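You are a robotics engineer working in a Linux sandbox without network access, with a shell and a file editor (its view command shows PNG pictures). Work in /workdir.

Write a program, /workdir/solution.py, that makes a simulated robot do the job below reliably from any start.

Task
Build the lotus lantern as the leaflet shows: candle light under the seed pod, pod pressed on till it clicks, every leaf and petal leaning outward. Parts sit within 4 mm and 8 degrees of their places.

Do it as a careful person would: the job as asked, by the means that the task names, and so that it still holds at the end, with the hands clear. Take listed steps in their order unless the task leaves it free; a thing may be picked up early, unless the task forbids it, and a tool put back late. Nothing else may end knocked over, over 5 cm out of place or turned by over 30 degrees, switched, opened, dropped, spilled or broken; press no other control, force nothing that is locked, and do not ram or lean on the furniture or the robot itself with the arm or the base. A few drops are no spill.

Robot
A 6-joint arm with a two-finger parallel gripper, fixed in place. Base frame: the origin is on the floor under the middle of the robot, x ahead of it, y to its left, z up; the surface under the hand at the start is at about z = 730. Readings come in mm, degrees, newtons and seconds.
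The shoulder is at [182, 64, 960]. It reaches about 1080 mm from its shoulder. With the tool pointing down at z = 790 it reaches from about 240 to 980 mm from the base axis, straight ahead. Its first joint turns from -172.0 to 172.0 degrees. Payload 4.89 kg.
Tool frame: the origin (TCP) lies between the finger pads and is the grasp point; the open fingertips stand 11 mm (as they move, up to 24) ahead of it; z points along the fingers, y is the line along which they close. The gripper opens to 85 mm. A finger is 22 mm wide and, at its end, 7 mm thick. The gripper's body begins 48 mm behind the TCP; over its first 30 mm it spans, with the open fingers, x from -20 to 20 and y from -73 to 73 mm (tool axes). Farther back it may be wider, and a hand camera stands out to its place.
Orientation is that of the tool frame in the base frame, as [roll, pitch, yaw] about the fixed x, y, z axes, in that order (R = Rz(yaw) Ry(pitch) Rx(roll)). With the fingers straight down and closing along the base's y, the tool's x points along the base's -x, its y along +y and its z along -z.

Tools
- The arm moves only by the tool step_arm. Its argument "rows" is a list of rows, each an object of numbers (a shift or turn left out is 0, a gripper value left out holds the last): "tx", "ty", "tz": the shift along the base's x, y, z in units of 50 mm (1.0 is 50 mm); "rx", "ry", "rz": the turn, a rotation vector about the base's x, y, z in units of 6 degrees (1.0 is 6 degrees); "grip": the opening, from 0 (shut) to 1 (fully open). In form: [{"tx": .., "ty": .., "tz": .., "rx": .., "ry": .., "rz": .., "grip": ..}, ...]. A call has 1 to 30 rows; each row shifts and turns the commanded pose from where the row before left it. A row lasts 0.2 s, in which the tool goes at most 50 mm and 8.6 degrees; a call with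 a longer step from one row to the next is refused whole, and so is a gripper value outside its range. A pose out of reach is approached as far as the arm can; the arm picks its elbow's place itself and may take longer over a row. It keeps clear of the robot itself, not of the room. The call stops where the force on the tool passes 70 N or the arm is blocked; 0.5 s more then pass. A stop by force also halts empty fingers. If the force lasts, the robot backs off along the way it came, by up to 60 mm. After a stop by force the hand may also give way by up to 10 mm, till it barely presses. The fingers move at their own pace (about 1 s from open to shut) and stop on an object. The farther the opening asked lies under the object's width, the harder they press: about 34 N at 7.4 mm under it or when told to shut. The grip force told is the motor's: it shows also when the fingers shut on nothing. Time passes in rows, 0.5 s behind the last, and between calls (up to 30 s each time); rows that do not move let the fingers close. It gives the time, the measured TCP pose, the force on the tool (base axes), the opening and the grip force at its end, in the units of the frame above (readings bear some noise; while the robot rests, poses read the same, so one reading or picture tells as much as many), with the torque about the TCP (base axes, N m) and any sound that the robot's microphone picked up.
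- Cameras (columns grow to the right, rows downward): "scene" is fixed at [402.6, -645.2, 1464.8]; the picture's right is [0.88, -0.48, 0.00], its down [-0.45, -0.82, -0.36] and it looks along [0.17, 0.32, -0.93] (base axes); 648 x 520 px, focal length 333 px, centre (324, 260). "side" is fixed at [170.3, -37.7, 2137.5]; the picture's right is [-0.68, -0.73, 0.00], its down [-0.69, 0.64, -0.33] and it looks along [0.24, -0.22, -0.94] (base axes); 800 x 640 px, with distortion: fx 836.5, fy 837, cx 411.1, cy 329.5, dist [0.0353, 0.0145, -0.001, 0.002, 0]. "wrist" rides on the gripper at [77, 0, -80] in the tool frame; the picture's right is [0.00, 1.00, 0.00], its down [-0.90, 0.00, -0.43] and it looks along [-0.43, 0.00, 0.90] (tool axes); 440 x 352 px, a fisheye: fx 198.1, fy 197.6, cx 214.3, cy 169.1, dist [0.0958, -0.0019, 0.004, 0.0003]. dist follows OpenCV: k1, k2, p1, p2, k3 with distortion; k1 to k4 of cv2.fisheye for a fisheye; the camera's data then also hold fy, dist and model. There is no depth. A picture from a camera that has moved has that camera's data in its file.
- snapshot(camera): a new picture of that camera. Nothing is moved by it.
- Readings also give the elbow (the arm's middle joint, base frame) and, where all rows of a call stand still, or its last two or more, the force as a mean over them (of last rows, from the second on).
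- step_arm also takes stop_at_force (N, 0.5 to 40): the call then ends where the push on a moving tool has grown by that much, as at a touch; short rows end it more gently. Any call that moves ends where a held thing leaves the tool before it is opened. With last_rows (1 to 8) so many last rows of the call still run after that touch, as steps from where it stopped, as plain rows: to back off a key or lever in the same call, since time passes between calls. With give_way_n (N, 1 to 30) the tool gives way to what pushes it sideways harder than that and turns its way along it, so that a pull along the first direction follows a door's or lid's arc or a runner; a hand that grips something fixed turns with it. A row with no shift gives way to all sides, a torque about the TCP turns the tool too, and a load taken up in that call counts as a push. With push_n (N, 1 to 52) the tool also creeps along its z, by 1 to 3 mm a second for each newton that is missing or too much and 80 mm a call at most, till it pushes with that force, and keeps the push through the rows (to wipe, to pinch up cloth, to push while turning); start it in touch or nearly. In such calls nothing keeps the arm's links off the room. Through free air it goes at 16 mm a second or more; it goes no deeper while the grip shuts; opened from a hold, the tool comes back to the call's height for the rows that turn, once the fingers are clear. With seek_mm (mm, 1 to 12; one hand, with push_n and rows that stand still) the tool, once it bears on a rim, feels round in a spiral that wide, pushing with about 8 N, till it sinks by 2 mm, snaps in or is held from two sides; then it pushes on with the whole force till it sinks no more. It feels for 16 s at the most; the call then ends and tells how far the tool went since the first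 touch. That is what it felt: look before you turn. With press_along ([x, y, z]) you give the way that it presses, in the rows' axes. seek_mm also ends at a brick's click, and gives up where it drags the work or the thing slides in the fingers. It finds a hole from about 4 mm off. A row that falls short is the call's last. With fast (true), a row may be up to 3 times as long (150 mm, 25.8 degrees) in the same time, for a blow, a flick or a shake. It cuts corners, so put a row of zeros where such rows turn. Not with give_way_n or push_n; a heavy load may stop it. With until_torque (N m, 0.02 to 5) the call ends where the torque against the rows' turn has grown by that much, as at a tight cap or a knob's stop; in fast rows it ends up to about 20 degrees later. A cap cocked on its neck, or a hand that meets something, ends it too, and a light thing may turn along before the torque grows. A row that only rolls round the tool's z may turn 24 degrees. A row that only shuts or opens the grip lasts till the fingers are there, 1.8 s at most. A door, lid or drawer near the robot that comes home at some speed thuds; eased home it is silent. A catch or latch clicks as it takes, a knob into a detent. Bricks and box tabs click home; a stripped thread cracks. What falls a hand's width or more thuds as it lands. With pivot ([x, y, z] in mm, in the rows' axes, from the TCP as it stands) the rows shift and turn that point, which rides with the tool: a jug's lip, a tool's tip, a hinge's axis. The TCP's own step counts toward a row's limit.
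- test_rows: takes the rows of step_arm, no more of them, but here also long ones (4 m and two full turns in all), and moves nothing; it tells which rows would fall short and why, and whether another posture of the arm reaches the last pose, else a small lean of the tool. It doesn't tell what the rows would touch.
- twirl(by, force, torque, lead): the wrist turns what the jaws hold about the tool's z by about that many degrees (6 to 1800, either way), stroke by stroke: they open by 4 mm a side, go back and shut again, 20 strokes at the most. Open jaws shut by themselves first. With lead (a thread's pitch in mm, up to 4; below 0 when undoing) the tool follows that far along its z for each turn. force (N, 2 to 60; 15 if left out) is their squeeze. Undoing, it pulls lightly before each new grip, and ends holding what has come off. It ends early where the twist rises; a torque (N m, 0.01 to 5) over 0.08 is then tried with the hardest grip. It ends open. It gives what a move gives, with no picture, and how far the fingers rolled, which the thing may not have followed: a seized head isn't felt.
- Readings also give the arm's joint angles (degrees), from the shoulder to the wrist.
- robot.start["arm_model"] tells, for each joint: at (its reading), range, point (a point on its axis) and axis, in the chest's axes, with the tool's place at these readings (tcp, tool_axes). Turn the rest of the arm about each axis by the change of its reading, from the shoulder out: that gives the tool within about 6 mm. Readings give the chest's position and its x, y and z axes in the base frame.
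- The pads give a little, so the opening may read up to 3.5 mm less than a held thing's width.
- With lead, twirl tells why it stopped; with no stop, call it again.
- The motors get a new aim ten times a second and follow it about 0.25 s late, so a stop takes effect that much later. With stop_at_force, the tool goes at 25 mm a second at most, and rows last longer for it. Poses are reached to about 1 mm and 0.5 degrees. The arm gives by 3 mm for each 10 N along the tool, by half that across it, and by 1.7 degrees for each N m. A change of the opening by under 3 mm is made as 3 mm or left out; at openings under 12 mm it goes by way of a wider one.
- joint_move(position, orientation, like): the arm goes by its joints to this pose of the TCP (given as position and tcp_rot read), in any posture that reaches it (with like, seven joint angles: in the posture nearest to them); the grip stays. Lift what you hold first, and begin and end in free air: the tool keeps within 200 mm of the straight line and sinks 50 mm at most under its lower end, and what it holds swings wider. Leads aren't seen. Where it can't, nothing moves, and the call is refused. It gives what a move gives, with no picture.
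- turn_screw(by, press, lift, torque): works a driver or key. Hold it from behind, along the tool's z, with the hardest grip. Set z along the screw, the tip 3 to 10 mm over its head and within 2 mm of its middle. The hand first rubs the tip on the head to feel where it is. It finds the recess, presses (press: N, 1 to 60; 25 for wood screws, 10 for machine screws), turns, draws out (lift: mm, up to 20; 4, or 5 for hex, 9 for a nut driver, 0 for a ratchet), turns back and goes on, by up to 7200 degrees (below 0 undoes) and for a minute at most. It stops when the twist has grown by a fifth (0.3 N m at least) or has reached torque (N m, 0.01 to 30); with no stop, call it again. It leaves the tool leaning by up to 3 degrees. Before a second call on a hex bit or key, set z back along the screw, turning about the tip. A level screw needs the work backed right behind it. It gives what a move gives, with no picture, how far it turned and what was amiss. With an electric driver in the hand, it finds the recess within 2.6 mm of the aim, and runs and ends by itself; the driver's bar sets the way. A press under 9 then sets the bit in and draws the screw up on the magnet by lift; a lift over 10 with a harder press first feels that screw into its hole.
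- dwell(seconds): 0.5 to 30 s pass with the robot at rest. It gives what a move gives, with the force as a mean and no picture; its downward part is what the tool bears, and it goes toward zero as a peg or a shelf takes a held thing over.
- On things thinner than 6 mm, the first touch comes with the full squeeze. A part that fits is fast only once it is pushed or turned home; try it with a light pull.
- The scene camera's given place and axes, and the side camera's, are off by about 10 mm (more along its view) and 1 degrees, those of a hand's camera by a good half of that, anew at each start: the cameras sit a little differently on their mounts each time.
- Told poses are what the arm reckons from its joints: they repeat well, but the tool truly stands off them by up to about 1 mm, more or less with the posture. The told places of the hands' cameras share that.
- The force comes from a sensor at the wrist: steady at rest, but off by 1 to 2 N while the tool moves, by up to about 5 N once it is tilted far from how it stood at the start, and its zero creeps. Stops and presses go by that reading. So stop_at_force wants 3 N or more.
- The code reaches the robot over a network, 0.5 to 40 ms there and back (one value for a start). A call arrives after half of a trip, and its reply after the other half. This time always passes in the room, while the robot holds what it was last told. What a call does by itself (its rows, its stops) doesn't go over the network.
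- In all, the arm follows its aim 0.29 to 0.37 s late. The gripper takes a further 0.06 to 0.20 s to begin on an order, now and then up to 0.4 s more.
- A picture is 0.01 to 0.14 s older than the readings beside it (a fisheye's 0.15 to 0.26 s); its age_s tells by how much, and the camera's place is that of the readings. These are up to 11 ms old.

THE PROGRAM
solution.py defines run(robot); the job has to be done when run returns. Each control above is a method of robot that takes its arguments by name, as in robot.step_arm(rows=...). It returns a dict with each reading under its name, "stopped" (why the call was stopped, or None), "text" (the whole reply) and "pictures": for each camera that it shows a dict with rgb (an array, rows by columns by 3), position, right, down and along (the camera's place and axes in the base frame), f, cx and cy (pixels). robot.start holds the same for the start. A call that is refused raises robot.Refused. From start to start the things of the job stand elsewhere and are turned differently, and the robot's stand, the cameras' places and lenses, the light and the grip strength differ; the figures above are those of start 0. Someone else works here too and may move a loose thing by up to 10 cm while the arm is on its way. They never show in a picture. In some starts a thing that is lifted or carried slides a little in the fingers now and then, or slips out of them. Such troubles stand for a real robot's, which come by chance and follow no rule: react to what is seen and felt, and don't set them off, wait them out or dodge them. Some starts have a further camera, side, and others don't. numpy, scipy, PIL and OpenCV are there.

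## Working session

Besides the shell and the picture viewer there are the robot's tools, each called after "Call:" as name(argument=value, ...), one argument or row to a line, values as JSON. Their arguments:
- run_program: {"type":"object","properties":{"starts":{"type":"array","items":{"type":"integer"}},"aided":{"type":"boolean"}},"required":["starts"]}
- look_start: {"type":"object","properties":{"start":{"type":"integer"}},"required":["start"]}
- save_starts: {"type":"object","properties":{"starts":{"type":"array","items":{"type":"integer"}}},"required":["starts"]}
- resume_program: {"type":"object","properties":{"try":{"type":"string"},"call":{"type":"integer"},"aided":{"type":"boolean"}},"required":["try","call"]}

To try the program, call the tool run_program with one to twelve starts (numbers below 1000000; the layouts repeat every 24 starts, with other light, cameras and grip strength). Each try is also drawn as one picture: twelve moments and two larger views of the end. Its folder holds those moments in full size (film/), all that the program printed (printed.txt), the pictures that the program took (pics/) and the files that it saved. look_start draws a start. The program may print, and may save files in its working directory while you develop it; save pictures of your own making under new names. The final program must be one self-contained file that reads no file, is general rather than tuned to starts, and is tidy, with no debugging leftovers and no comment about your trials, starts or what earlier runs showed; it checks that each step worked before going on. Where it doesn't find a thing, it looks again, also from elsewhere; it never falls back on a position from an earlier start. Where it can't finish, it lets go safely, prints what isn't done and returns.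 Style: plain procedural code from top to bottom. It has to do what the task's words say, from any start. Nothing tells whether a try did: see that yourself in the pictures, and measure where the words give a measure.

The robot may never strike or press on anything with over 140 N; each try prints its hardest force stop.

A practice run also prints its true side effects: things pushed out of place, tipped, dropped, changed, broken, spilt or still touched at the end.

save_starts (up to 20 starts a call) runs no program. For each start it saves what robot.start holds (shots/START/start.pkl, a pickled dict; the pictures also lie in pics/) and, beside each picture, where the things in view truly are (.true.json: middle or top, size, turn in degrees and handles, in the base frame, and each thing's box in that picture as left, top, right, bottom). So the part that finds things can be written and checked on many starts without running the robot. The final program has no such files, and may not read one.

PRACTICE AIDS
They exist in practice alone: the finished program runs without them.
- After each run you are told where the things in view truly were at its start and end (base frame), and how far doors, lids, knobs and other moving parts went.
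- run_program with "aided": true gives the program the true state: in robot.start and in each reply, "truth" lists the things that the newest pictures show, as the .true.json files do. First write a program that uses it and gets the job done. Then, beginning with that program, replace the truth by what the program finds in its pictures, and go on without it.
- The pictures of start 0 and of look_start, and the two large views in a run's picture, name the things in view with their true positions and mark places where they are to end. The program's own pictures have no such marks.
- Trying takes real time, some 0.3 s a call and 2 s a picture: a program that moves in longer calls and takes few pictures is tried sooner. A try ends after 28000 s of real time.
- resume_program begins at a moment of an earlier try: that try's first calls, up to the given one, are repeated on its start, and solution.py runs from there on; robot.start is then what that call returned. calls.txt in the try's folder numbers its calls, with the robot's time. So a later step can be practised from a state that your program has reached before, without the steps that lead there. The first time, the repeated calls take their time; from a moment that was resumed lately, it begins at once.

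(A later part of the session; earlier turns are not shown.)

```bash
cd /workdir; cat src/f_plan.py
```

```text
# ---------------------------------------------------------------- keeping clear

CAMERA_BALLS = np.array([(82.0, 0.0, -92.0), (50.0, 0.0, -105.0)])
ROOM = 4.0  # the least angle to keep from a joint's limit
TIGHT = 0.8  # the least room for the fingers
HOVER = 55.0  # how far over its goal the hand stops to look
MOST_LEAN = 78.0  # of the hand, from straight down


def hand_gap(tool, width, cloud):
    """How near the hand comes to the points; its upper parts are taken as a little larger than they are."""
    points = (cloud - tool[:3, 3]) @ tool[:3, :3]
    points = points[(points[:, 2] < finger_tip(width) + 15) & (np.abs(points[:, 1]) < 90)]
    least = min(np.linalg.norm(points - ball, axis=1).min(initial=49) - 34 for ball in CAMERA_BALLS)
    across, flat = np.abs(points[:, 0]), np.c_[np.abs(points[:, 1]), points[:, 2]]
    for (half, outline), extra in zip(hand_pieces(width), (0, 0, 0, 1.5, 0, 3)):
        near = (across < half + 15) & (np.abs(flat - outline.mean(0)) < np.ptp(outline, axis=0) / 2 + 18).all(1)
        if near.any():
            normals = unit(np.roll(outline, -1, 0) - outline)[:, ::-1] * (-1, 1)
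            beside = (flat[near] @ normals.T - (outline * normals).sum(1)).max(1)
            least = min(least, np.maximum(beside, across[near] - half).min() - extra)
    return least


def finger_ends(tools, widths):
    """Points on the ends of both fingers, for each tool pose with its opening."""
    spots = grid([-11, 0, 11], [0, 7], [0]) + np.stack([0 * widths, widths / 2, finger_tip(widths)], -1)[..., None, :]
    return apply_all(tools, np.concatenate([spots, spots * (1, -1, 1)], -2))


def body_height(tools):
    """How high the hand's body and camera are above the bench."""
    body = np.vstack([grid([-38, 38], [-42, 42], [-63]), grid([-14, 14], [-65, 65], [-28])])
    return np.minimum(apply_all(tools, body)[..., 2].min(-1), apply_all(tools, CAMERA_BALLS)[..., 2].min(-1) - 32) - TABLE


def arm_room(job, tools):
    """The arm's room at tool poses: to its joints' limits in degrees, or to the bench and tall things in mm."""
    _, room, bends = posture(tools)
    links = np.concatenate([bends, apply_all(tools, np.array([(0.0, 0.0, -170.0)]))], -2)
    spots = np.concatenate([links[..., 1:, :] + share * (links[..., :-1, :] - links[..., 1:, :]) for share in (0, .2, .5)], -2)
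    away = np.minimum(job["tall"].query(spots, distance_upper_bound=110)[0], spots[..., 2] - TABLE - 25)
    return np.minimum(room, away.min(-1) - 68)


def reach_room(job, tools):
    """The arm's room at tool poses that it comes to from above."""
    return np.minimum(arm_room(job, tools), posture(shift(z=HOVER) @ tools)[1] + ROOM - 2)


def fixed_things(job):
    return job["fixtures"] + [thing("base", job["base"])]


def everything(job, but=None):
    return fixed_things(job) + [part for part in job["parts"] if part is not but]


def loose_parts(job):
    return [part for part in job["parts"] if "seat" not in part]


def seated_petals(job):
    return [part for part in job["parts"] if "seat" in part and part["kind"] in RINGS]


def spacing(part, other):
    return other["tree"].query(part["cloud"][::3])[0].min()


def on_lantern(job, part):
    return any(spacing(part, other) < 6 for other in seated_petals(job))


def note_tall_things(job):
    """What the arm has to pass over or round. The other kit's place, beyond its stand, counts as taken."""
    clouds = [each["cloud"][::5] for each in everything(job)]
    for stand in job["fixtures"][2:3]:
        side = np.sign(apply(inverse(job["bench"]), stand["centre"])[1])
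        clouds.append(apply(stand["pose"], block((-200, 80, 0), (200, 400, 240), 20.0) * (1, side, 1)))
    cloud = np.vstack(clouds)
    job["tall"] = cKDTree(cloud[cloud[:, 2] > TABLE + 25])


def cloud_near(things, point, reach):
    cloud = np.vstack([each["cloud"] for each in things] + [np.zeros((0, 3))])
    away = np.linalg.norm(cloud - point, axis=1)
    return cloud[(away < reach) & ((away < 110) | (cloud[:, 2] > TABLE + 20))]


def lantern(job, places):
    """Parts as they sit in the lantern, for (kind, number) of their places."""
    return [thing(kind, job["base"] @ seat(kind, number) @ turn(y=SAG * (kind in RINGS)), seat=number)
            for kind, number in places]


def covered(cloud, things, way):
    """Whether a part's points would meet one of the things if they were moved that way."""
    flat = np.eye(3) - np.outer(way, way) / (way @ way)
    tree = cKDTree(cloud @ flat)
    for other in things:
        away, nearest = tree.query(other["cloud"] @ flat, distance_upper_bound=2.0)
        ahead = (other["cloud"][np.isfinite(away)] - cloud[nearest[np.isfinite(away)]]) @ unit(way)
        if np.sum((ahead > 1) & (ahead < 130)) > max(4, 0.5 * len(ahead)):
            return True
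    return False


def ways_out(job, part, around):
    """The free ways to lift a part off: straight up and, on or under the lantern's petals, slanting outward."""
    others, offset = [each for each in around if each["kind"] in COUNTS], (part["centre"] - job["base"][:3, 3]) * (1, 1, 0)
    if not covered(part["cloud"], [each for each in others if "seat" in each or "seat" not in part], UP):
        yield UP
    if "seat" not in part and np.linalg.norm(offset) < 200 and seated_petals(job):
        for out, up in ((0.5, 1.0), (1.1, 0.9), (1.4, 0.5), (1.5, 0.2)):
            for swerve in (0, -40, 40):
                way = out * apply(turn(z=swerve), unit(offset)) + up * UP
                if not covered(part["cloud"] + UP, around, way) and not covered(part["cloud"] + HOVER * way, others, UP):
                    yield way


# ---------------------------------------------------------------- choosing a grip

EASY = 6.0  # the most that a grip may cost to be taken without more ado


def grip_family(point, width, flaw, rolls, skews, offsets, depths):
    """Ways to close on a part at a point: tool poses in the part's frame, the width there, and how poor each is."""
    tilt, side, roll, skew, offset, depth = grid(np.arange(-172, 181, 8), [0, 180], rolls, skews, offsets, depths).T
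    naught, axes = np.zeros(len(tilt)), np.eye(6)
    ahead = finger_tip(width) - depth - np.abs(np.sin(np.radians(roll))) * width / 2
    tools = (shift(*point) @ motions(np.outer(180 - tilt, axes[4])) @ motions(np.outer(roll, axes[3]))
             @ motions(np.c_[offset, naught, -ahead, naught, naught, side + skew]))
    hold = np.clip(10 - np.abs(offset), 2.5, depth)
    poor = flaw - 0.6 + 6 / hold + 3.5 / depth + 0.05 * np.abs(offset) + (roll ** 2 + skew ** 2) * width / 8000 + 0.4 * (side > 0)
    return tools, naught + width, poor


def possible_grips(kind):
    """Grips that are good for fitting a part (petals: rim to rim, where they are widest), and all that will carry it."""
    point, width = SHAPES[kind]["grip"], SHAPES[kind]["width"]
    if kind in RINGS:
        families = [grip_family(point, width, 0, [0, -7, 7], [0], [0, -2, 2, -4, 4, -5.5, 5.5, -7, 7], [2.5, 3.3, 4.2, 5.5, 7]),
                    grip_family(point, width, 0.5, np.arange(-24, 25, 8), [0, -18, 18], [0, -5, 5, -9, 9], [1.2, 2.5, 5])]
        tools, widths, poor = grip_family(point, width + 1, 1, [0, -8, 8], [0], [0, -6, 6], [3, 6])
        families += [(about(point, turn(*angle * SHAPES[kind]["rest"][2, :3])) @ tools, widths, poor + abs(angle) / 25)
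                     for angle in ((-48, -36, -24, -12, 12, 24, 36, 48) if kind == "green" else (-14, 14))]
        families += [grip_family(z * UP, 2 * TAB[1], 0.5, np.arange(-30, 31, 15), [0], [0], [2.5, 4, 6]) for z in (1, 7, 13)]
    else:
        families = [grip_family(point, width, 0, [0], [0], [0, -5, 5], [6, 10, 15])]
    return {"fit": families[0], "carry": [np.concatenate(each) for each in zip(*families)]}


def leaning(tools):
    return np.degrees(np.arccos(np.clip(-tools[..., 2, 2], -1, 1)))


def over_bench(tools, widths):
    """Which of the tool poses point downward and keep the hand off the bench."""
    fit = leaning(tools) < MOST_LEAN
    fit[fit] = (finger_ends(tools[fit], widths[fit])[..., 2].min(-1) > TABLE) & (body_height(tools[fit]) > 4)
    return fit


def grip_costs(job, tools, widths, obstacles, beyond=np.inf):
    """How awkward tool poses are: infinite where the hand plainly has no room, and at least beyond where the arm hasn't."""
    costs, widths = np.full(tools.shape[:-2], np.inf), np.broadcast_to(widths, tools.shape[:-2])
    fit = over_bench(tools, widths)
    for spare, rise in ((1, 0), (2, 5), (2, 11), (10, 9)):
        ends = finger_ends(tools[fit], widths[fit] + spare) + rise * UP
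        fit[fit] = np.isinf(obstacles.query(ends, distance_upper_bound=1.7)[0]).all(-1)
    for centres, radius in ((grid([0], [-52, 52], [-74]), 12), (np.array([(0, 0, -100), CAMERA_BALLS[0]]), 33)):
        fit[fit] = np.isinf(obstacles.query(apply_all(tools[fit], centres), distance_upper_bound=radius)[0]).all(-1)
    room = reach_room(job, tools[fit])
    costs[fit] = (leaning(tools[fit]) / 45) ** 3 + np.where(room > ROOM, 1.5 * ramp(room, 20, ROOM), beyond + (ROOM - room) / 8)
    return costs


def way_off(tool, way):
    """The way nearest to a given one that keeps a part in the middle between the open fingers."""
    return np.linalg.norm(way) * unit(way - (way @ tool[:3, 1]) * tool[:3, 1])


def hand_room(tool, width, own, around, way=UP):
    """The room for the hand to come, close on a part and lift it (or the reverse), and the best opening for that."""
    room = 5.0
    for rise in (0, 15, 35, 60):
        room = min(room, hand_gap(shift(*rise * way) @ tool, width, around))
        if room < TIGHT:
            return room, None
    openings, off = width + np.array([3.5, 6.0, 10.0, 15.0]), way_off(tool, way)
    rooms = [min(hand_gap(tool, opening, around) + 1.2, 1.2 * hand_gap(tool, opening, own)) for opening in openings]
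    opening, room = openings[np.argmax(rooms)], min(room, max(rooms))
    for stop in [12 * off, 35 * off] + [HOVER * off + rise * UP for rise in (0, 25, 50) if way is not UP]:
        lifted = shift(*stop) @ tool
        room = min(room, hand_gap(lifted, opening, around) + 1.2, 1.2 * hand_gap(lifted, opening, own), 40 * off[2])
    return room, opening


def crowding(room):
    return np.where(room < TIGHT, np.inf, 5 * ramp(room, 5, TIGHT) ** 3)


def apart(tools, tool):
    """About how far the hand's parts lie from each other in two poses."""
    return np.linalg.norm((tools - tool)[..., :3, :] * (40, 40, 40, 1), axis=(-1, -2))


def tried_before(job, poses):
    """Extra costs for poses like those aimed at before without getting a part into the lantern."""
    return sum(3.5 * ramp(apart(poses, tried), 60, 10) for tried in job["tried"])


def choose_grip(job, part, purpose, goals, around, way):
    """The best grip to lift a part off that way that also lets it be set down at one of the goal poses, or None."""
    kind, poses = part["kind"], part["pose"][None]
    if not len(goals):
        return None
    if kind not in RINGS:
        spins = np.arange(0, 180, 15) if abs(poses[0, 2, 2]) > 0.95 else [heading(poses[0, 2])]
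        poses = level_poses(poses[0], [0], [0], spins)
    possible = over_bench(goals[0] @ GRIPS[kind][purpose][0], GRIPS[kind][purpose][1])
    grips, widths, poor = (each[possible] for each in GRIPS[kind][purpose])
    takes = poses[:, None] @ grips
    take_costs = grip_costs(job, takes, widths, tree_near(around, part["centre"], 160)) + poor
    usable = np.argsort(take_costs.min(0))[:min(1000, np.isfinite(take_costs).any(0).sum())]
    if not len(usable):
        return None
    grips, widths, tools = grips[usable], widths[usable], (takes[:, usable], goals[:, None] @ grips[usable])
    costs = (take_costs[:, usable] + tried_before(job, tools[0]),
             grip_costs(job, tools[1], widths, tree_near(around, goals[0, :3, 3], 230)) + tried_before(job, tools[1]))
    # The room at both ends is worked out only for the grips that still look best; it also tells about their neighbours.
    extras, openings, clouds = [np.zeros_like(cost) for cost in costs], ({}, {}), {}
    while len(openings[0]) + len(openings[1]) < 700:
        sums = costs[0] + extras[0], costs[1] + extras[1]
        totals = sums[0].min(0) + sums[1].min(0)
        grip = totals.argmin()
        if np.isinf(totals[grip]):
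            break
        ends = [(each[:, grip].argmin(), grip) for each in sums]
        if ends[0] in openings[0] and ends[1] in openings[1]:
            return {"tool": tools[0][ends[0]], "width": widths[grip], "opening": openings[0][ends[0]],
                    "held": inverse(grips[grip]), "purpose": purpose, "cost": sums[0][ends[0]], "way": way}
        end = int(ends[0] in openings[0])
        row, tool = ends[end][0], tools[end][ends[end]]
        if (end, row) not in clouds:
            own = apply((poses, goals)[end][row], SHAPES[kind]["cloud"])
            clouds[end, row] = own, cloud_near(around, tool[:3, 3], 210)
        room, openings[end][ends[end]] = hand_room(tool, widths[grip], *clouds[end, row], UP if end else way)
        similar = crowding(max(room, -1.2) + 0.3 * (apart(tools[end][row], tool) + np.abs(widths - widths[grip])))
        similar[[other for at, other in openings[end] if at == row and other != grip]] = 0
        extras[end][row] = np.maximum(extras[end][row], similar)
    return None


def choose_goal(job, goals, extras=0.0):
    """The goal pose at which the part in the hand is best set down, with the opening to let it go, or None."""
    kind, held = job["load"]
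    tools, around, best = goals @ inverse(held), everything(job), (np.inf, None)
    room = reach_room(job, tools)
    costs = extras + np.where((room > ROOM - 2) & (body_height(tools) > 0), 1.5 * ramp(room, 20, ROOM), np.inf)
    costs += np.linalg.norm(goals[:, :3, 3] - job["tool"][:3, 3], axis=1) / 150 + tried_before(job, tools)
    costs += np.abs(posture(tools)[0][:, 5] - posture(job["tool"])[0][5]) / 400
    for number in np.argsort(costs):
        if costs[number] < best[0]:
            clouds = apply(goals[number], SHAPES[kind]["cloud"]), cloud_near(around, tools[number, :3, 3], 210)
            room, opening = hand_room(tools[number], job["width"], *clouds)
            if costs[number] + crowding(room + 1.2) < best[0]:
                best = costs[number] + crowding(room + 1.2), (number, opening or job["width"] + 3.5)
    return best[1]


def bare_places(job, part, count):
    """Free spots on the bench near a part, well within reach and away from the lantern, the other kit and the wall."""
    cells = job["bare"].data[::3]
    cells = cells[job["bare"].query_ball_point(cells, 70, return_length=True) > 150]
    cells = cells[job["table"].find_simplex((cells[:, None] + circle(65, 0, 12))[..., :2]).min(1) >= 0]
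    others = cKDTree(np.vstack([each["cloud"][::3, :2] for each in everything(job, part)]))
    room, reach = others.query(cells[:, :2])[0], np.linalg.norm(cells[:, :2] - AXIS[:2], axis=1)
    costs = np.linalg.norm(cells - part["centre"], axis=1)
    costs += 12 * np.maximum(85 - room, 0) + np.interp(reach, [200, 320, 440, 740, 900, 1200], [3000, 600, 0, 0, 900, 9000])
    costs[(room < 60) | (np.linalg.norm(cells - job["base"][:3, 3], axis=1) < 230)] = np.inf
    for fixture, berth in zip(job["fixtures"][2:4], (130, 200)):
        costs[np.isfinite(fixture["tree"].query(cells, distance_upper_bound=berth)[0])] = np.inf
    places, most = [], costs.min(initial=np.inf) + 700
    while len(places) < count and (costs < most).any():
        places.append(np.r_[cells[costs.argmin(), :2], TABLE])
        costs[np.linalg.norm(cells - places[-1], axis=1) < 80] = np.inf
    return places


def resting_poses(kind, places, attitude):
    """Poses in which a part touches the bench at the places, turned every way."""
    shape = SHAPES[kind]
    lowest = apply(attitude, shape["cloud"])[:, 2].min()
    attitude = shift(*-apply(attitude, shape["centre"])[:2], -lowest) @ attitude
    return np.reshape([level_poses(shift(*place), [0], [0], np.arange(0, 360, 30)) for place in places], (-1, 4, 4)) @ attitude


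def handy_poses(job, part):
    """Ways to lay a part down on the bare bench, the best first: each has poses, and how unhandy they are for the next grip.

    A petal that lies overturned can't be laid right side up at once; it is stood up so that it tips over the right way.
    """
    kind, shape = part["kind"], SHAPES[part["kind"]]
    if kind not in RINGS:
        attitudes = [(shape["rest"], [0]), (turn(y=88), [-45])]
    elif part["pose"][2, :3] @ shape["rest"][2, :3] > 0.2:
        attitudes = [(shape["rest"], [12, 38]), (turn(y=-30) @ shape["rest"], [])]
    else:
        attitudes = [(turn(y=tip) @ shape["rest"], []) for tip in (0, -35, 35, -52, 52, -66, 66)]
        attitudes.append((shape["overturned"], [60, 75]))
    places, ways = bare_places(job, part, 4), []
    for attitude, tilts in attitudes:
        poses = resting_poses(kind, places, attitude)
        extras = 5 * ramp(apart(poses, part["pose"]), 100, 30)
        for side, tilt in enumerate(tilts):
            grip = shift(*shape["grip"]) @ turn(y=180 - tilt) @ turn(z=180 * side) @ shift(z=-18)
            extras += 3 * (reach_room(job, poses @ grip) < ROOM + 1)
        ways.append((poses, extras))
    return ways


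def choose_carry(job, part, around):
    """The best way to take a part and lay it down handier, or None."""
    best, handy = None, handy_poses(job, part)
    for way in ways_out(job, part, around):
        for goals, _ in handy:
            plan = choose_grip(job, part, "carry", goals, around, way)
            if plan and (not best or plan["cost"] < best["cost"] - 1):
                best = plan
            if best and best["cost"] < EASY:
                return best
    return best


# ---------------------------------------------------------------- pushing a petal free

FARTHEST = 1070.0  # nothing is pushed farther from the arm's axes than this


def room_maps(cloud, corner, heights):
    """For each height, a map in mm from a corner: how far each spot is from what stands there, and below zero inside it."""
    maps = []
    for height in heights:
        free = np.ones((600, 600), np.uint8)
        free[tuple(np.round(cloud - corner)[np.abs(cloud[:, 2] - height - 9) < 7, :2].astype(int).T)] = 0
        free = cv2.morphologyEx(free, cv2.MORPH_OPEN, np.ones((9, 9)))
        maps.append(cv2.distanceTransform(free, cv2.DIST_L2, 5) - cv2.distanceTransform(1 - free, cv2.DIST_L2, 5))
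    return np.array(maps)


def ways_to_push(part):
    """Points on a lying petal's edge, level ways to push there, and their risks.

    A slanted push may slip, and then drives the petal square to its edge; far out, that must not be away from the arm.
    """
    shape, pose, away = SHAPES[part["kind"]], part["pose"], part["centre"] - AXIS
    points, _, outward = np.hstack([shape["rim"][:, 2::4], shape["tab"][:, [1, 4, 7, 10, 13]] * (-1, 1, 1)])
    points, outward = np.vstack([points, shape["rim"][0, -1] * (1, 0, 1)]), np.vstack([outward, shape["rib"][1, -1]])
    pushes = []
    for point, out in zip(np.maximum(apply(pose, points), (-np.inf, -np.inf, TABLE + 3)), outward):
        square = unit(-pose[:3, :3] @ out * (1, 1, 0))
        risk = 6 * ramp(np.linalg.norm(away), 1000, 1080) * max(square @ unit(away), 0)
        pushes += [(point, apply(turn(z=slant), square), risk + abs(slant) / 30)
                   for slant in (0, -20, 20) + (-40, 40) * bool(out[2] < -0.99)]
    return [np.array(each) for each in zip(*pushes)]


def push_courses(job, part, cloud):
    """How a lying petal goes when pushed, sliding along what it meets: the point touched, its motions by 5 mm, the risk."""
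    shape, (points, ways, risks) = SHAPES[part["kind"]], ways_to_push(part)
    middle, outline = apply(part["pose"], 0.7 * shape["centre"]), apply(part["pose"], np.vstack([shape["rim"][0], shape["tab"][0]]))
    heights, levels = np.unique(3 * np.round(outline[:, 2] / 3), return_inverse=True)
    maps = room_maps(cloud, middle - 300, heights)

    def room(frames):
        x, y, _ = np.moveaxis(np.round(apply_all(frames, outline - middle) - middle + 300).astype(int), -1, 0)
        return maps[levels, x, y]

    spins = np.cross(points - middle, ways) * UP / 28 ** 2
    steps = 5 * np.c_[ways, np.degrees(spins)] / np.linalg.norm(ways + np.cross(spins, points - middle), axis=1, keepdims=True)
    aside, twist = grid(np.arange(-4, 5), np.arange(-8, 9, 2)).T
    steps = [motions(step + np.c_[np.outer(aside, np.cross(UP, way)), np.outer(twist, UP)]) for step, way in zip(steps, ways)]
    frames, going, courses = [np.array([shift(*middle)] * len(ways))], True, []
    base, berth = job["base"][:3, 3], 190 if seated_petals(job) else 0
    for count in range(1, 19):
        trials = frames[-1][:, None] @ np.array(steps)
        squeeze = np.maximum(np.minimum(room(shift(*middle)), 0) - room(trials), 0).max(-1)
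        best = np.arange(len(ways)), (3 * squeeze + np.hypot(aside, twist / 2)).argmin(1)
        frames.append(trials[best])
        risks += 0.04 + 0.04 * np.hypot(aside, twist / 2)[best[1]]
        going &= (squeeze[best] < 2.2) & (frames[-1][:, 0, 0] > 0.4)
        going &= job["table"].find_simplex(apply_all(frames[-1], outline - middle)[..., :2]).min(1) >= 0
        going &= np.linalg.norm(frames[-1][:, :3, 3] - AXIS, axis=1) < max(np.linalg.norm(middle - AXIS) + 4, FARTHEST)
        going &= np.linalg.norm(frames[-1][:, :3, 3] - base, axis=1) > min(np.linalg.norm(middle - base) - 2, berth)
        if count in (2, 4, 7, 12, 18):
            courses += [(points[k], np.array(frames)[:, k] @ shift(*-middle), risks[k]) for k in np.flatnonzero(going)]
    return courses


def grip_troubles(job, kind, poses, obstacles):
    """How hard a part would be to take in poses that differ by level motions: low where many good grips are open."""
    grips, widths, poor = GRIPS[kind]["carry"]
    some = np.random.default_rng(3).permutation(np.flatnonzero(over_bench(poses[0] @ grips, widths) & (poor < 5)))[:300]
    costs = np.array([grip_costs(job, pose @ grips[some], widths[some] + 4, obstacles, 3.0) + poor[some] for pose in poses])
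    places = apply_all(poses, SHAPES[kind]["centre"][None])[:, 0]
    tall = cKDTree(np.vstack([each["cloud"][::3, :2] for each in job["fixtures"][:4]]))
    return (2 * ramp(obstacles.query(places)[0], 65, 20) + 8 * ramp(tall.query(places[:, :2])[0], 120, 0)
            + 6 * ramp(np.linalg.norm(places - AXIS, axis=1), 850, 1150) - np.log(np.exp(-costs).sum(1) + 1e-5))


def fingertip_poses():
    """Poses of the shut hand, leaning and turned every way, that put the lowest part of its fingertips at the origin."""
    lean, toward, spin = grid([3, 16, 28, 38, 46, 54, 62], np.arange(0, 360, 20), np.arange(0, 360, 45)).T
    axes = np.eye(6)
    tools = motions(np.outer(toward, axes[5])) @ motions(np.outer(180 + lean, axes[4])) @ motions(np.outer(spin, axes[5]))
    ends = finger_ends(tools, np.zeros(len(tools)))
    lowest = ends[..., 2].min(1, keepdims=True)
    weights = np.exp((lowest - ends[..., 2]) / 3)
    tools[:, :3, 3] = -np.c_[np.einsum("nk,nki->ni", weights, ends[..., :2]) / weights.sum(1, keepdims=True), lowest]
    return tools


def push_start(job, part, point, path, obstacles, cloud):
    """The best pose of the shut hand for pushing a part at a point along a path of shifts, and its cost."""
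    depths = np.unique(np.minimum([3.0, 6.0, 12.0], point[2] - TABLE - 0.8))
    back, best = -unit(path[1]), (np.inf, None)
    tools = np.vstack([shift(*point - depth * UP) @ FINGERTIP_POSES for depth in depths])
    costs = sum(grip_costs(job, shift(*stop + 12 * back) @ tools, 0.0, obstacles) for stop in path[[0, -1]])
    costs += np.repeat(5 / depths, len(FINGERTIP_POSES)) + 0.5 * np.abs(tools[:, 2, 0] * tools[:, 2, 1]) + tried_before(job, tools)
    for number in np.argsort(costs)[:min(40, np.isfinite(costs).sum())]:
        starts = (shift(*away * back) @ tools[number] for away in range(5, 40, 3))
        tool = next((start for start in starts if hand_gap(start, 0.0, part["cloud"]) > 2.5), None)
        if tool is not None and arm_room(job, tool) > ROOM - 2 and all(hand_gap(shift(*stop) @ tool, 0.0, cloud) > 1.2 for stop in path):
            if all(hand_room(shift(*stop) @ tool, 0.0, cloud[:0], cloud)[1] for stop in path[[0, -1]]):
                return costs[number], tool
    return best


def lifting_cost(job, part, around):
    """How poor the best grip is that lifts a part straight up."""
    free = next(ways_out(job, part, around), None) is UP
    plan = free and choose_grip(job, part, "carry", part["pose"][None], around, UP)
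    return np.clip(plan["cost"] - 4, 0, 6) if plan else 7


def choose_push(job, part, around):
    """The best way to push a lying petal to where it is easier to take, or None. The plan tells by how much it is."""
    kind = part["kind"]
    if kind not in RINGS or part["pose"][2, 2] > 0.95 or on_lantern(job, part):
        return None
    obstacles, cloud = tree_near(around, part["centre"], 210), cloud_near(around, part["centre"], 260)
    courses = push_courses(job, part, cloud)
    ends = np.array([course[-1] @ part["pose"] for _, course, _ in courses] + [part["pose"]])
    troubles = grip_troubles(job, kind, ends, obstacles) + ([risk for _, _, risk in courses] + [0])
    troubles[:-1] += (tried_before(job, ends) + 1.5 * ramp(apart(ends, part["pose"]), 50, 10))[:-1]
    present, best, looked = troubles[-1] + lifting_cost(job, part, around), None, 0
    for number in np.argsort(troubles[:-1]):
        if looked >= 25 or present - troubles[number] < (best["gain"] + 0.3 if best else -6):
            break
        point, course, _ = courses[number]
        path = apply_all(course, point[None])[:, 0] - point
        cost, tool = push_start(job, part, point, path, obstacles, cloud)
        if tool is not None:
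            looked += 1
            gain = present - troubles[number] - cost / 2 - lifting_cost(job, thing(kind, ends[number]), around)
            if not best or gain > best["gain"]:
                best = {"purpose": "push", "tool": tool, "opening": 0.0, "path": path + 3 * unit(path[1]),
                        "end": ends[number], "gain": gain}
    return best


FINGERTIP_POSES = fingertip_poses()
GRIPS = {kind: possible_grips(kind) for kind in COUNTS}
```

```bash
cd /workdir; cat src/g_look.py
```

```text
# ---------------------------------------------------------------- getting about

HAND_BALLS = np.vstack([grid([0], [-47, -24, 0, 24, 47], [8, -14], [16]), grid([0], [-56, -20, 20, 56], [-40, -70], [24]),
                        (0, 0, -115, 56), np.r_[CAMERA_BALLS[0], 34]])
AIR = 14.0  # the least room for moves through the air
LOW_FLOOR, HIGH_FLOOR = TABLE + 48, TABLE + 112  # the hand keeps above these: when it knows the bench, and when not


def air_room(job, tools):
    """How far the hand and its load stay from everything at these tool poses."""
    balls = HAND_BALLS
    if job["load"]:
        cloud = apply(job["load"][1], SHAPES[job["load"][0]]["cloud"][::25])
        balls = np.vstack([balls, np.c_[cloud, np.full(len(cloud), 4.0)]])
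    centres = apply_all(tools, balls[:, :3])
    away = np.minimum(job["tall"].query(centres, distance_upper_bound=75)[0], centres[..., 2] - job["floor"])
    return (away - balls[:, 3]).min(-1)


def raised(pose, level):
    """The pose lifted to a level, and drawn toward the middle of the arm's range where it has to be."""
    pose = shift(z=max(level - pose[2, 3], 0)) @ pose
    outward = (posture(pose)[2][-1] - AXIS) * (1, 1, 0)
    for _ in range(12):
        if posture(pose)[1] < 1:
            pose = shift(*8 * np.sign(550 - np.linalg.norm(outward)) * unit(outward)) @ pose
    return pose


def route(job, goal):
    """A low and clear way to the goal: up, across and down. A load is kept over the bench and beside the lantern."""
    start, best = job["aim"], (np.inf, None)
    for rise in range(0, 361, 30):
        ends = [raised(pose, min(start[2, 3], goal[2, 3]) + rise) for pose in (start, goal)]
        for bow in (0, 0.2, -0.2, 0.45, -0.45):
            if rise + 100 * abs(bow) >= best[0]:
                break
            tools = sweep(*ends, bow)
            cost = rise + 100 * abs(bow) + 100 * max(AIR - air_room(job, tools).min(), 0)
            cost += 300 * max(1 - arm_room(job, tools).min(), 0)
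            if job["load"]:
                cost += 20 * np.sum(np.linalg.norm(tools[:, :2, 3] - job["base"][:2, 3], axis=1) < 140)
                cost += 60 * np.sum(job["table"].find_simplex(tools[:, :2, 3]) < 0)
            best = min(best, (cost, tools), key=lambda each: each[0])
    tools = best[1]
    up, down = line(start, tools[0], 40), line(tools[-1], goal, 35)
    return up * (not np.allclose(start, tools[0])) + list(tools[1:]) + down * (not np.allclose(goal, tools[-1]))


def travel(job, goal, opening=None):
    return send(job, route(job, goal), opening, rest=2)


# ---------------------------------------------------------------- looking

def look(job):
    """A wrist picture. The arm rests in free air for it, so its reading also corrects the reckoned aim."""
    aim, tool = job["aim"], job["tool"]
    job["aim"] = nudge(aim, aim[:3, 3], 0.4 * np.r_[(tool - aim)[:3, 3], turn_between(aim, tool)])
    view = make_view(job["robot"].snapshot(camera="wrist")["pictures"]["wrist"])
    view.update(tool=tool, width=job["width"])
    mount(job, view)
    return read_colours(job, view) if "wood" in job else view


def viewing_pose(job, point, direction, distance, facing):
    """A free pose from which the wrist camera sees a point from about that direction and distance."""
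    spin, down, aside, farther, swerve = grid(np.arange(0, 360, 20), [2, 14, 24], [-22, 0, 22], [1, 1.15, 1.4, 1.7, 2.2],
                                              [0, 0.3, -0.3, 0.7, 1.2]).T
    toward = unit(unit(direction) + np.outer(swerve, unit((AXIS - point) * (1, 1, 0))))
    level = motions(np.outer(spin + (facing or heading(job["aim"][:3, 0])), np.eye(6)[5])) @ turn(x=180)
    sight = unit(np.c_[-np.tan(np.radians(down)), np.tan(np.radians(aside)), np.ones(len(spin))])
    sight = np.einsum("nij,nj->ni", level[:, :3, :3], sight)
    lean = np.degrees(np.arccos(np.clip(-(sight * toward).sum(1), -1, 1)))
    steps = np.c_[point + toward * distance * farther[:, None], unit(np.cross(toward, sight)) * lean[:, None]]
    tools = motions(steps) @ level @ shift(*-job["eye"][:3, 3])
    angles, room, _ = posture(tools)
    costs = 6 * np.abs(swerve) + 6 * farther + (lean / 30) ** 2 + 99 * (room < ROOM + 3)
    if facing is None:
        costs += np.abs(angles[:, 5] - posture(job["aim"])[0][5]) / 70 + np.hypot(down - 14, aside) / 60
    else:
        costs += np.minimum(spin, 360 - spin) / 25 + np.hypot(down - 14, aside) / 15
    order = np.argsort(costs)
    for chunk in np.split(order, [20, 100, 400, 1200]):
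        free = (arm_room(job, tools[chunk]) > ROOM + 3) & (air_room(job, tools[chunk]) > AIR)
        if free.any():
            return tools[chunk[free.argmax()]]
    return job["aim"]


def look_at(job, point, direction, distance, facing=None):
    travel(job, viewing_pose(job, point, direction, distance, facing), None if job["load"] else 85)
    return look(job)


def look_around(job, point, count, slant, distance):
    """Pictures of a point from several sides."""
    sides = apply(turn(z=heading((job["aim"] @ job["eye"])[:3, 3] - point)), circle(slant, 1, count))
    return [look_at(job, point, side, distance) for side in sides]


def find_base(job):
    """Finds the base and fits the wrist camera's mounting to it. Gives the far and the near pictures, or None."""
    told = job["eye"]
    first = [make_view(picture) for name, picture in job["robot"].start["pictures"].items() if name != "side"]
    for place in 2 * spot_base(first, job["tool"][:3, 3], 900, 3):
        facing, job["eye"] = heading(AXIS - place), told
        far = [look_at(job, place, apply(turn(z=facing), (0.25, 0, 1)), 435, facing)]
        place = spot_base(far, place, 240, 1)[0]
        for side in (-150, 150):
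            far.append(look_at(job, place + apply(turn(z=facing), (0, side, 0)), apply(turn(z=facing), (0.25, 0, 1)), 435, facing))
        near = [look_at(job, place + 45 * UP, apply(turn(z=facing), (x, y, 1)), 205, facing + spin - 15)
                for spin, x, y in ((-120, 0, 0), (-40, 0, 0.4), (0, 0.45, 0), (40, 0, -0.4), (120, 0, 0))]
        if calibrate(job, near, first_base(job, near, place)) > 0.4:
            measure_wood(job, near)
            return [[read_colours(job, mount(job, view)) for view in views] for views in (far, near)]
    return None


def look_over_bench(job, stagger=0.0):
    """Pictures of the whole work place, from above anything that may stand there."""
    job["floor"], bench = HIGH_FLOOR, job["bench"]
    rows = (-200, (-330, -110, 110, 330)), (-30, (360, 180, -180, -360)), (130, (-330, -110, 110, 330))
    views = [look_at(job, apply(bench, (x - stagger, y - stagger, 0)), UP - 0.25 * bench[:3, 0], 300, heading(-bench[:3, 0]))
             for x, ys in rows for y in ys]
    job["floor"] = LOW_FLOOR
    return views


def get_bearings(job):
    """Finds the base, the leaflets, the racks and the parts. Tells whether the base is there."""
    found = find_base(job)
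    if not found:
        return False
    far, near = found
    find_bench(job, far)
    note_tall_things(job)
    views = near + look_over_bench(job)
    calibrate(job, [view for view in far + views if unit((view["pose"] - job["base"])[:3, 3])[2] > 0.68])
    for view in far + views:
        mount(job, view)
    find_fixtures(job, far + views)
    find_table(job, far + views)
    update_parts(job, views, apply(job["bench"], (-30, -40, 0)), (370, 500))
    return True


def second_look(job, views, part, **options):
    """The part as fitted to new pictures, with its merit there and the share of it that nothing hides."""
    shape = SHAPES[part["kind"]]
    others = tree_near(everything(job, part), part["centre"], 130)
    pose, quality = refine(job, views, part["kind"], part["pose"], others, **options)
    shown = np.mean([unhidden(view, apply(part["pose"], shape["hulls"][0][::5]), others) for view in views])
    merit = quality + likeness(views, shape, pose[None])[0] - oddness(shape, pose[None], job["base"])[0]
    return thing(part["kind"], pose, quality=quality, merit=merit, shown=shown)


def free_seats(job, kind):
    taken = [part.get("seat") for part in job["parts"] if part["kind"] == kind]
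    return [number for number in range(COUNTS[kind]) if number not in taken]


def sits_right(job, part, number):
    """Whether a part is within the allowed distance and angle of a place in the lantern."""
    off = inverse(job["base"] @ seat(part["kind"], number)) @ part["pose"]
    outward = part["kind"] not in RINGS or off[0, 0] > 0.9
    return outward and np.linalg.norm(apply(off, 12 * UP) - 12 * UP) < 3.8 and off[2, 2] > np.cos(np.radians(7.8))


def track_rack(job, views, rack):
    """A rack as it stands in new pictures; it is loose, and may have been moved."""
    kind, level = rack["kind"], np.diag([.5, .5, 99, 99, 99, 1])
    views, others = best_views(views, rack["centre"], 6), tree_near(job["parts"], rack["centre"], 200)
    pose, quality = refine(job, views, kind, rack["pose"], others, prior=level)
    if quality < 0.45:
        poses = level_poses(rack["pose"], np.arange(-42, 43, 6), np.arange(-42, 43, 6), np.arange(-15, 16, 3))
        poses, _ = search(views, SHAPES[kind], poses, (2, 2, 0, 0, 0, 1), 3)
        pose, quality = refine(job, views, kind, poses[0], others, prior=level)
    return thing(kind, pose) if quality >= 0.45 else rack


def update_parts(job, views, middle, half):
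    """Brings the racks and the list of parts up to date for a rectangle about a place on the bench."""
    job["fixtures"][4:] = [track_rack(job, views, rack) if rack["tree"].query(middle)[0] < 0.7 * half[1] else rack
                           for rack in job["fixtures"][4:]]
    sure, doubted = [], []
    for part in job["parts"]:
        offset = np.abs((part["centre"] - middle) @ job["bench"][:3, :2])
        if "seat" in part or (offset > np.subtract(half, 45)).any():
            sure.append(part)
            continue
        near, aside = best_views(views, part["centre"], 6), offset.max() > 20
        seen = second_look(job, near, part)
        if seen["merit"] > SURE - 0.1:
            (sure if seen["merit"] > (SURE if aside else SURE + 0.25) else doubted).append(seen)
        elif seen["shown"] < 0.5 or (aside and likeness(near, SHAPES[part["kind"]], part["pose"][None])[0] > 0.1):
            doubted.append(part)
    parts = find_parts(job, views, sure, middle, half, SURE)
    for part in doubted:
        same = [other["centre"] for other in parts if other["kind"] == part["kind"]]
        if len(same) < COUNTS[part["kind"]] and all(np.linalg.norm(part["centre"] - centre) > 25 for centre in same):
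            parts.append(part)
    job["parts"] = find_parts(job, views, parts, middle, half, LIKELY)
    for part in loose_parts(job):
        for number in free_seats(job, part["kind"]):
            if part["kind"] != "pod" and sits_right(job, part, number):
                part["seat"] = number
    set_base(job, job["base"])


def inspect(job, point):
    update_parts(job, look_around(job, point, 3, 0.42, 180), point, (160, 160))
    job["focus"], job["fresh"] = point, True


def survey(job, stagger):
    update_parts(job, look_over_bench(job, stagger), apply(job["bench"], (-40, -60, 0)), (460, 620))
    if len(job["parts"]) < sum(COUNTS.values()):
        middle = job["base"][:3, 3] + 50 * UP
        update_parts(job, look_around(job, middle, 5, 0.7, 230), middle, (200, 200))


def set_base(job, base):
    """Notes the base's pose; the parts that sit in it go with it."""
    seated = [(part["kind"], part["seat"]) for part in job["parts"] if "seat" in part]
    job["base"] = base if base[:3, 0] @ job["base"][:3, 0] > 0 else base @ turn(z=180)
    job["parts"] = loose_parts(job) + lantern(job, seated)
    note_tall_things(job)


def track_base(job, views):
    """Fits the base's place and turn to the socket rims that still show. Tells whether it is seen there."""
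    base, held, moved = job["base"], np.diag([1, 1, 999, 999, 999, 2.0]), np.zeros(6)
    load = [thing(job["load"][0], job["tool"] @ job["load"][1])] if job["load"] else []
    others = tree_near(job["parts"] + load, base[:3, 3] + 80 * UP, 190)
    shown = np.concatenate([unhidden(view, apply(base, SOCKET_EDGES[0]), others) for view in views])
    for reach in (3.0, 2.0, 1.5, 1.5):
        points, rates, misses, weights = (np.concatenate(each) for each in zip(*[rim_edges(view, base, reach) for view in views]))
        step = solve(motion_rows(points, rates, base[:3, 3]), misses, weights * shown, 0.3 * reach, held, -held @ moved)
        base, moved = nudge(base, base[:3, 3], step), moved + step
    quality = np.sum(weights * shown * (np.abs(misses) < 0.7)) / max(shown.sum(), 30)
    if quality > 0.3:
        set_base(job, base)
    return quality > 0.3


def find_base_again(job):
    views, base = look_around(job, job["base"][:3, 3] + 45 * UP, 3, 0.25, 240), job["base"]
    if track_base(job, views):
        return True
    for view in views:
        set_base(job, guess_base(view, base[:3, 3], 105))
        if track_base(job, views):
            return True
        set_base(job, base)
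    return False


def see_load(job, view, margin=0.0):
    """Fits the held part's pose in the hand to a picture, if that beats the known pose by the margin. Gives the quality.

    A white petal's rim is too vague to tell its distance from the camera, so that is left as it is.
    """
    (kind, held), tool = job["load"], view["tool"]
    shape, known = SHAPES[kind], tool @ held
    others, pivot = tree_near(job["parts"], known[:3, 3], 130), apply(held, shape["grip"])
    blind = np.r_[unit(pivot - job["eye"][:3, 3]), 0, 0, 0] * (kind == "white")
    prior = np.vstack([np.diag([1.2, 2, 1.2] + ([0.6, 0.3, 0.6] if kind in RINGS else [5, 2, 5])), 10 * blind])
    prior = prior @ np.kron(np.eye(2), tool[:3, :3].T)
    kept = refine(job, [view], kind, known, others, (1.5,), 8 * prior)[1]
    fits = [refine(job, [view], kind, known, others, prior=prior)]
    if kind in RINGS and fits[0][1] < 0.9:
        steps = grid(np.arange(-9, 10, 3), [0], np.arange(-4, 9, 4), [-12, 0, 12], np.arange(-40, 41, 8), [-12, 0, 12])
        steps -= np.outer(steps @ blind, blind)
        poses = tool @ about(pivot, motions(steps)) @ held
        scores = likeness([view], shape, poses) - 0.002 * np.linalg.norm(steps * (3, 3, 5, 1, 1, 1), axis=1)
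        starts = {*np.argsort(-scores)[:5], *[(scores + (steps[:, 4] == pitch)).argmax() for pitch in (-16, -8, 0, 8, 16)]}
        fits += [refine(job, [view], kind, poses[start], others, (5.0, 4.0, 3.0, 2.0, 1.5, 1.5), 0.6 * prior) for start in starts]
    pose, quality = max(fits, key=lambda fit: fit[1] - 0.2 * np.tanh(gap(fit[0], known, shape["hulls"][-1]) / 8))
    if quality > 0.4 and (not margin or quality > kept + margin):
        job["load"] = kind, inverse(tool) @ pose
    return max(quality, kept)
```

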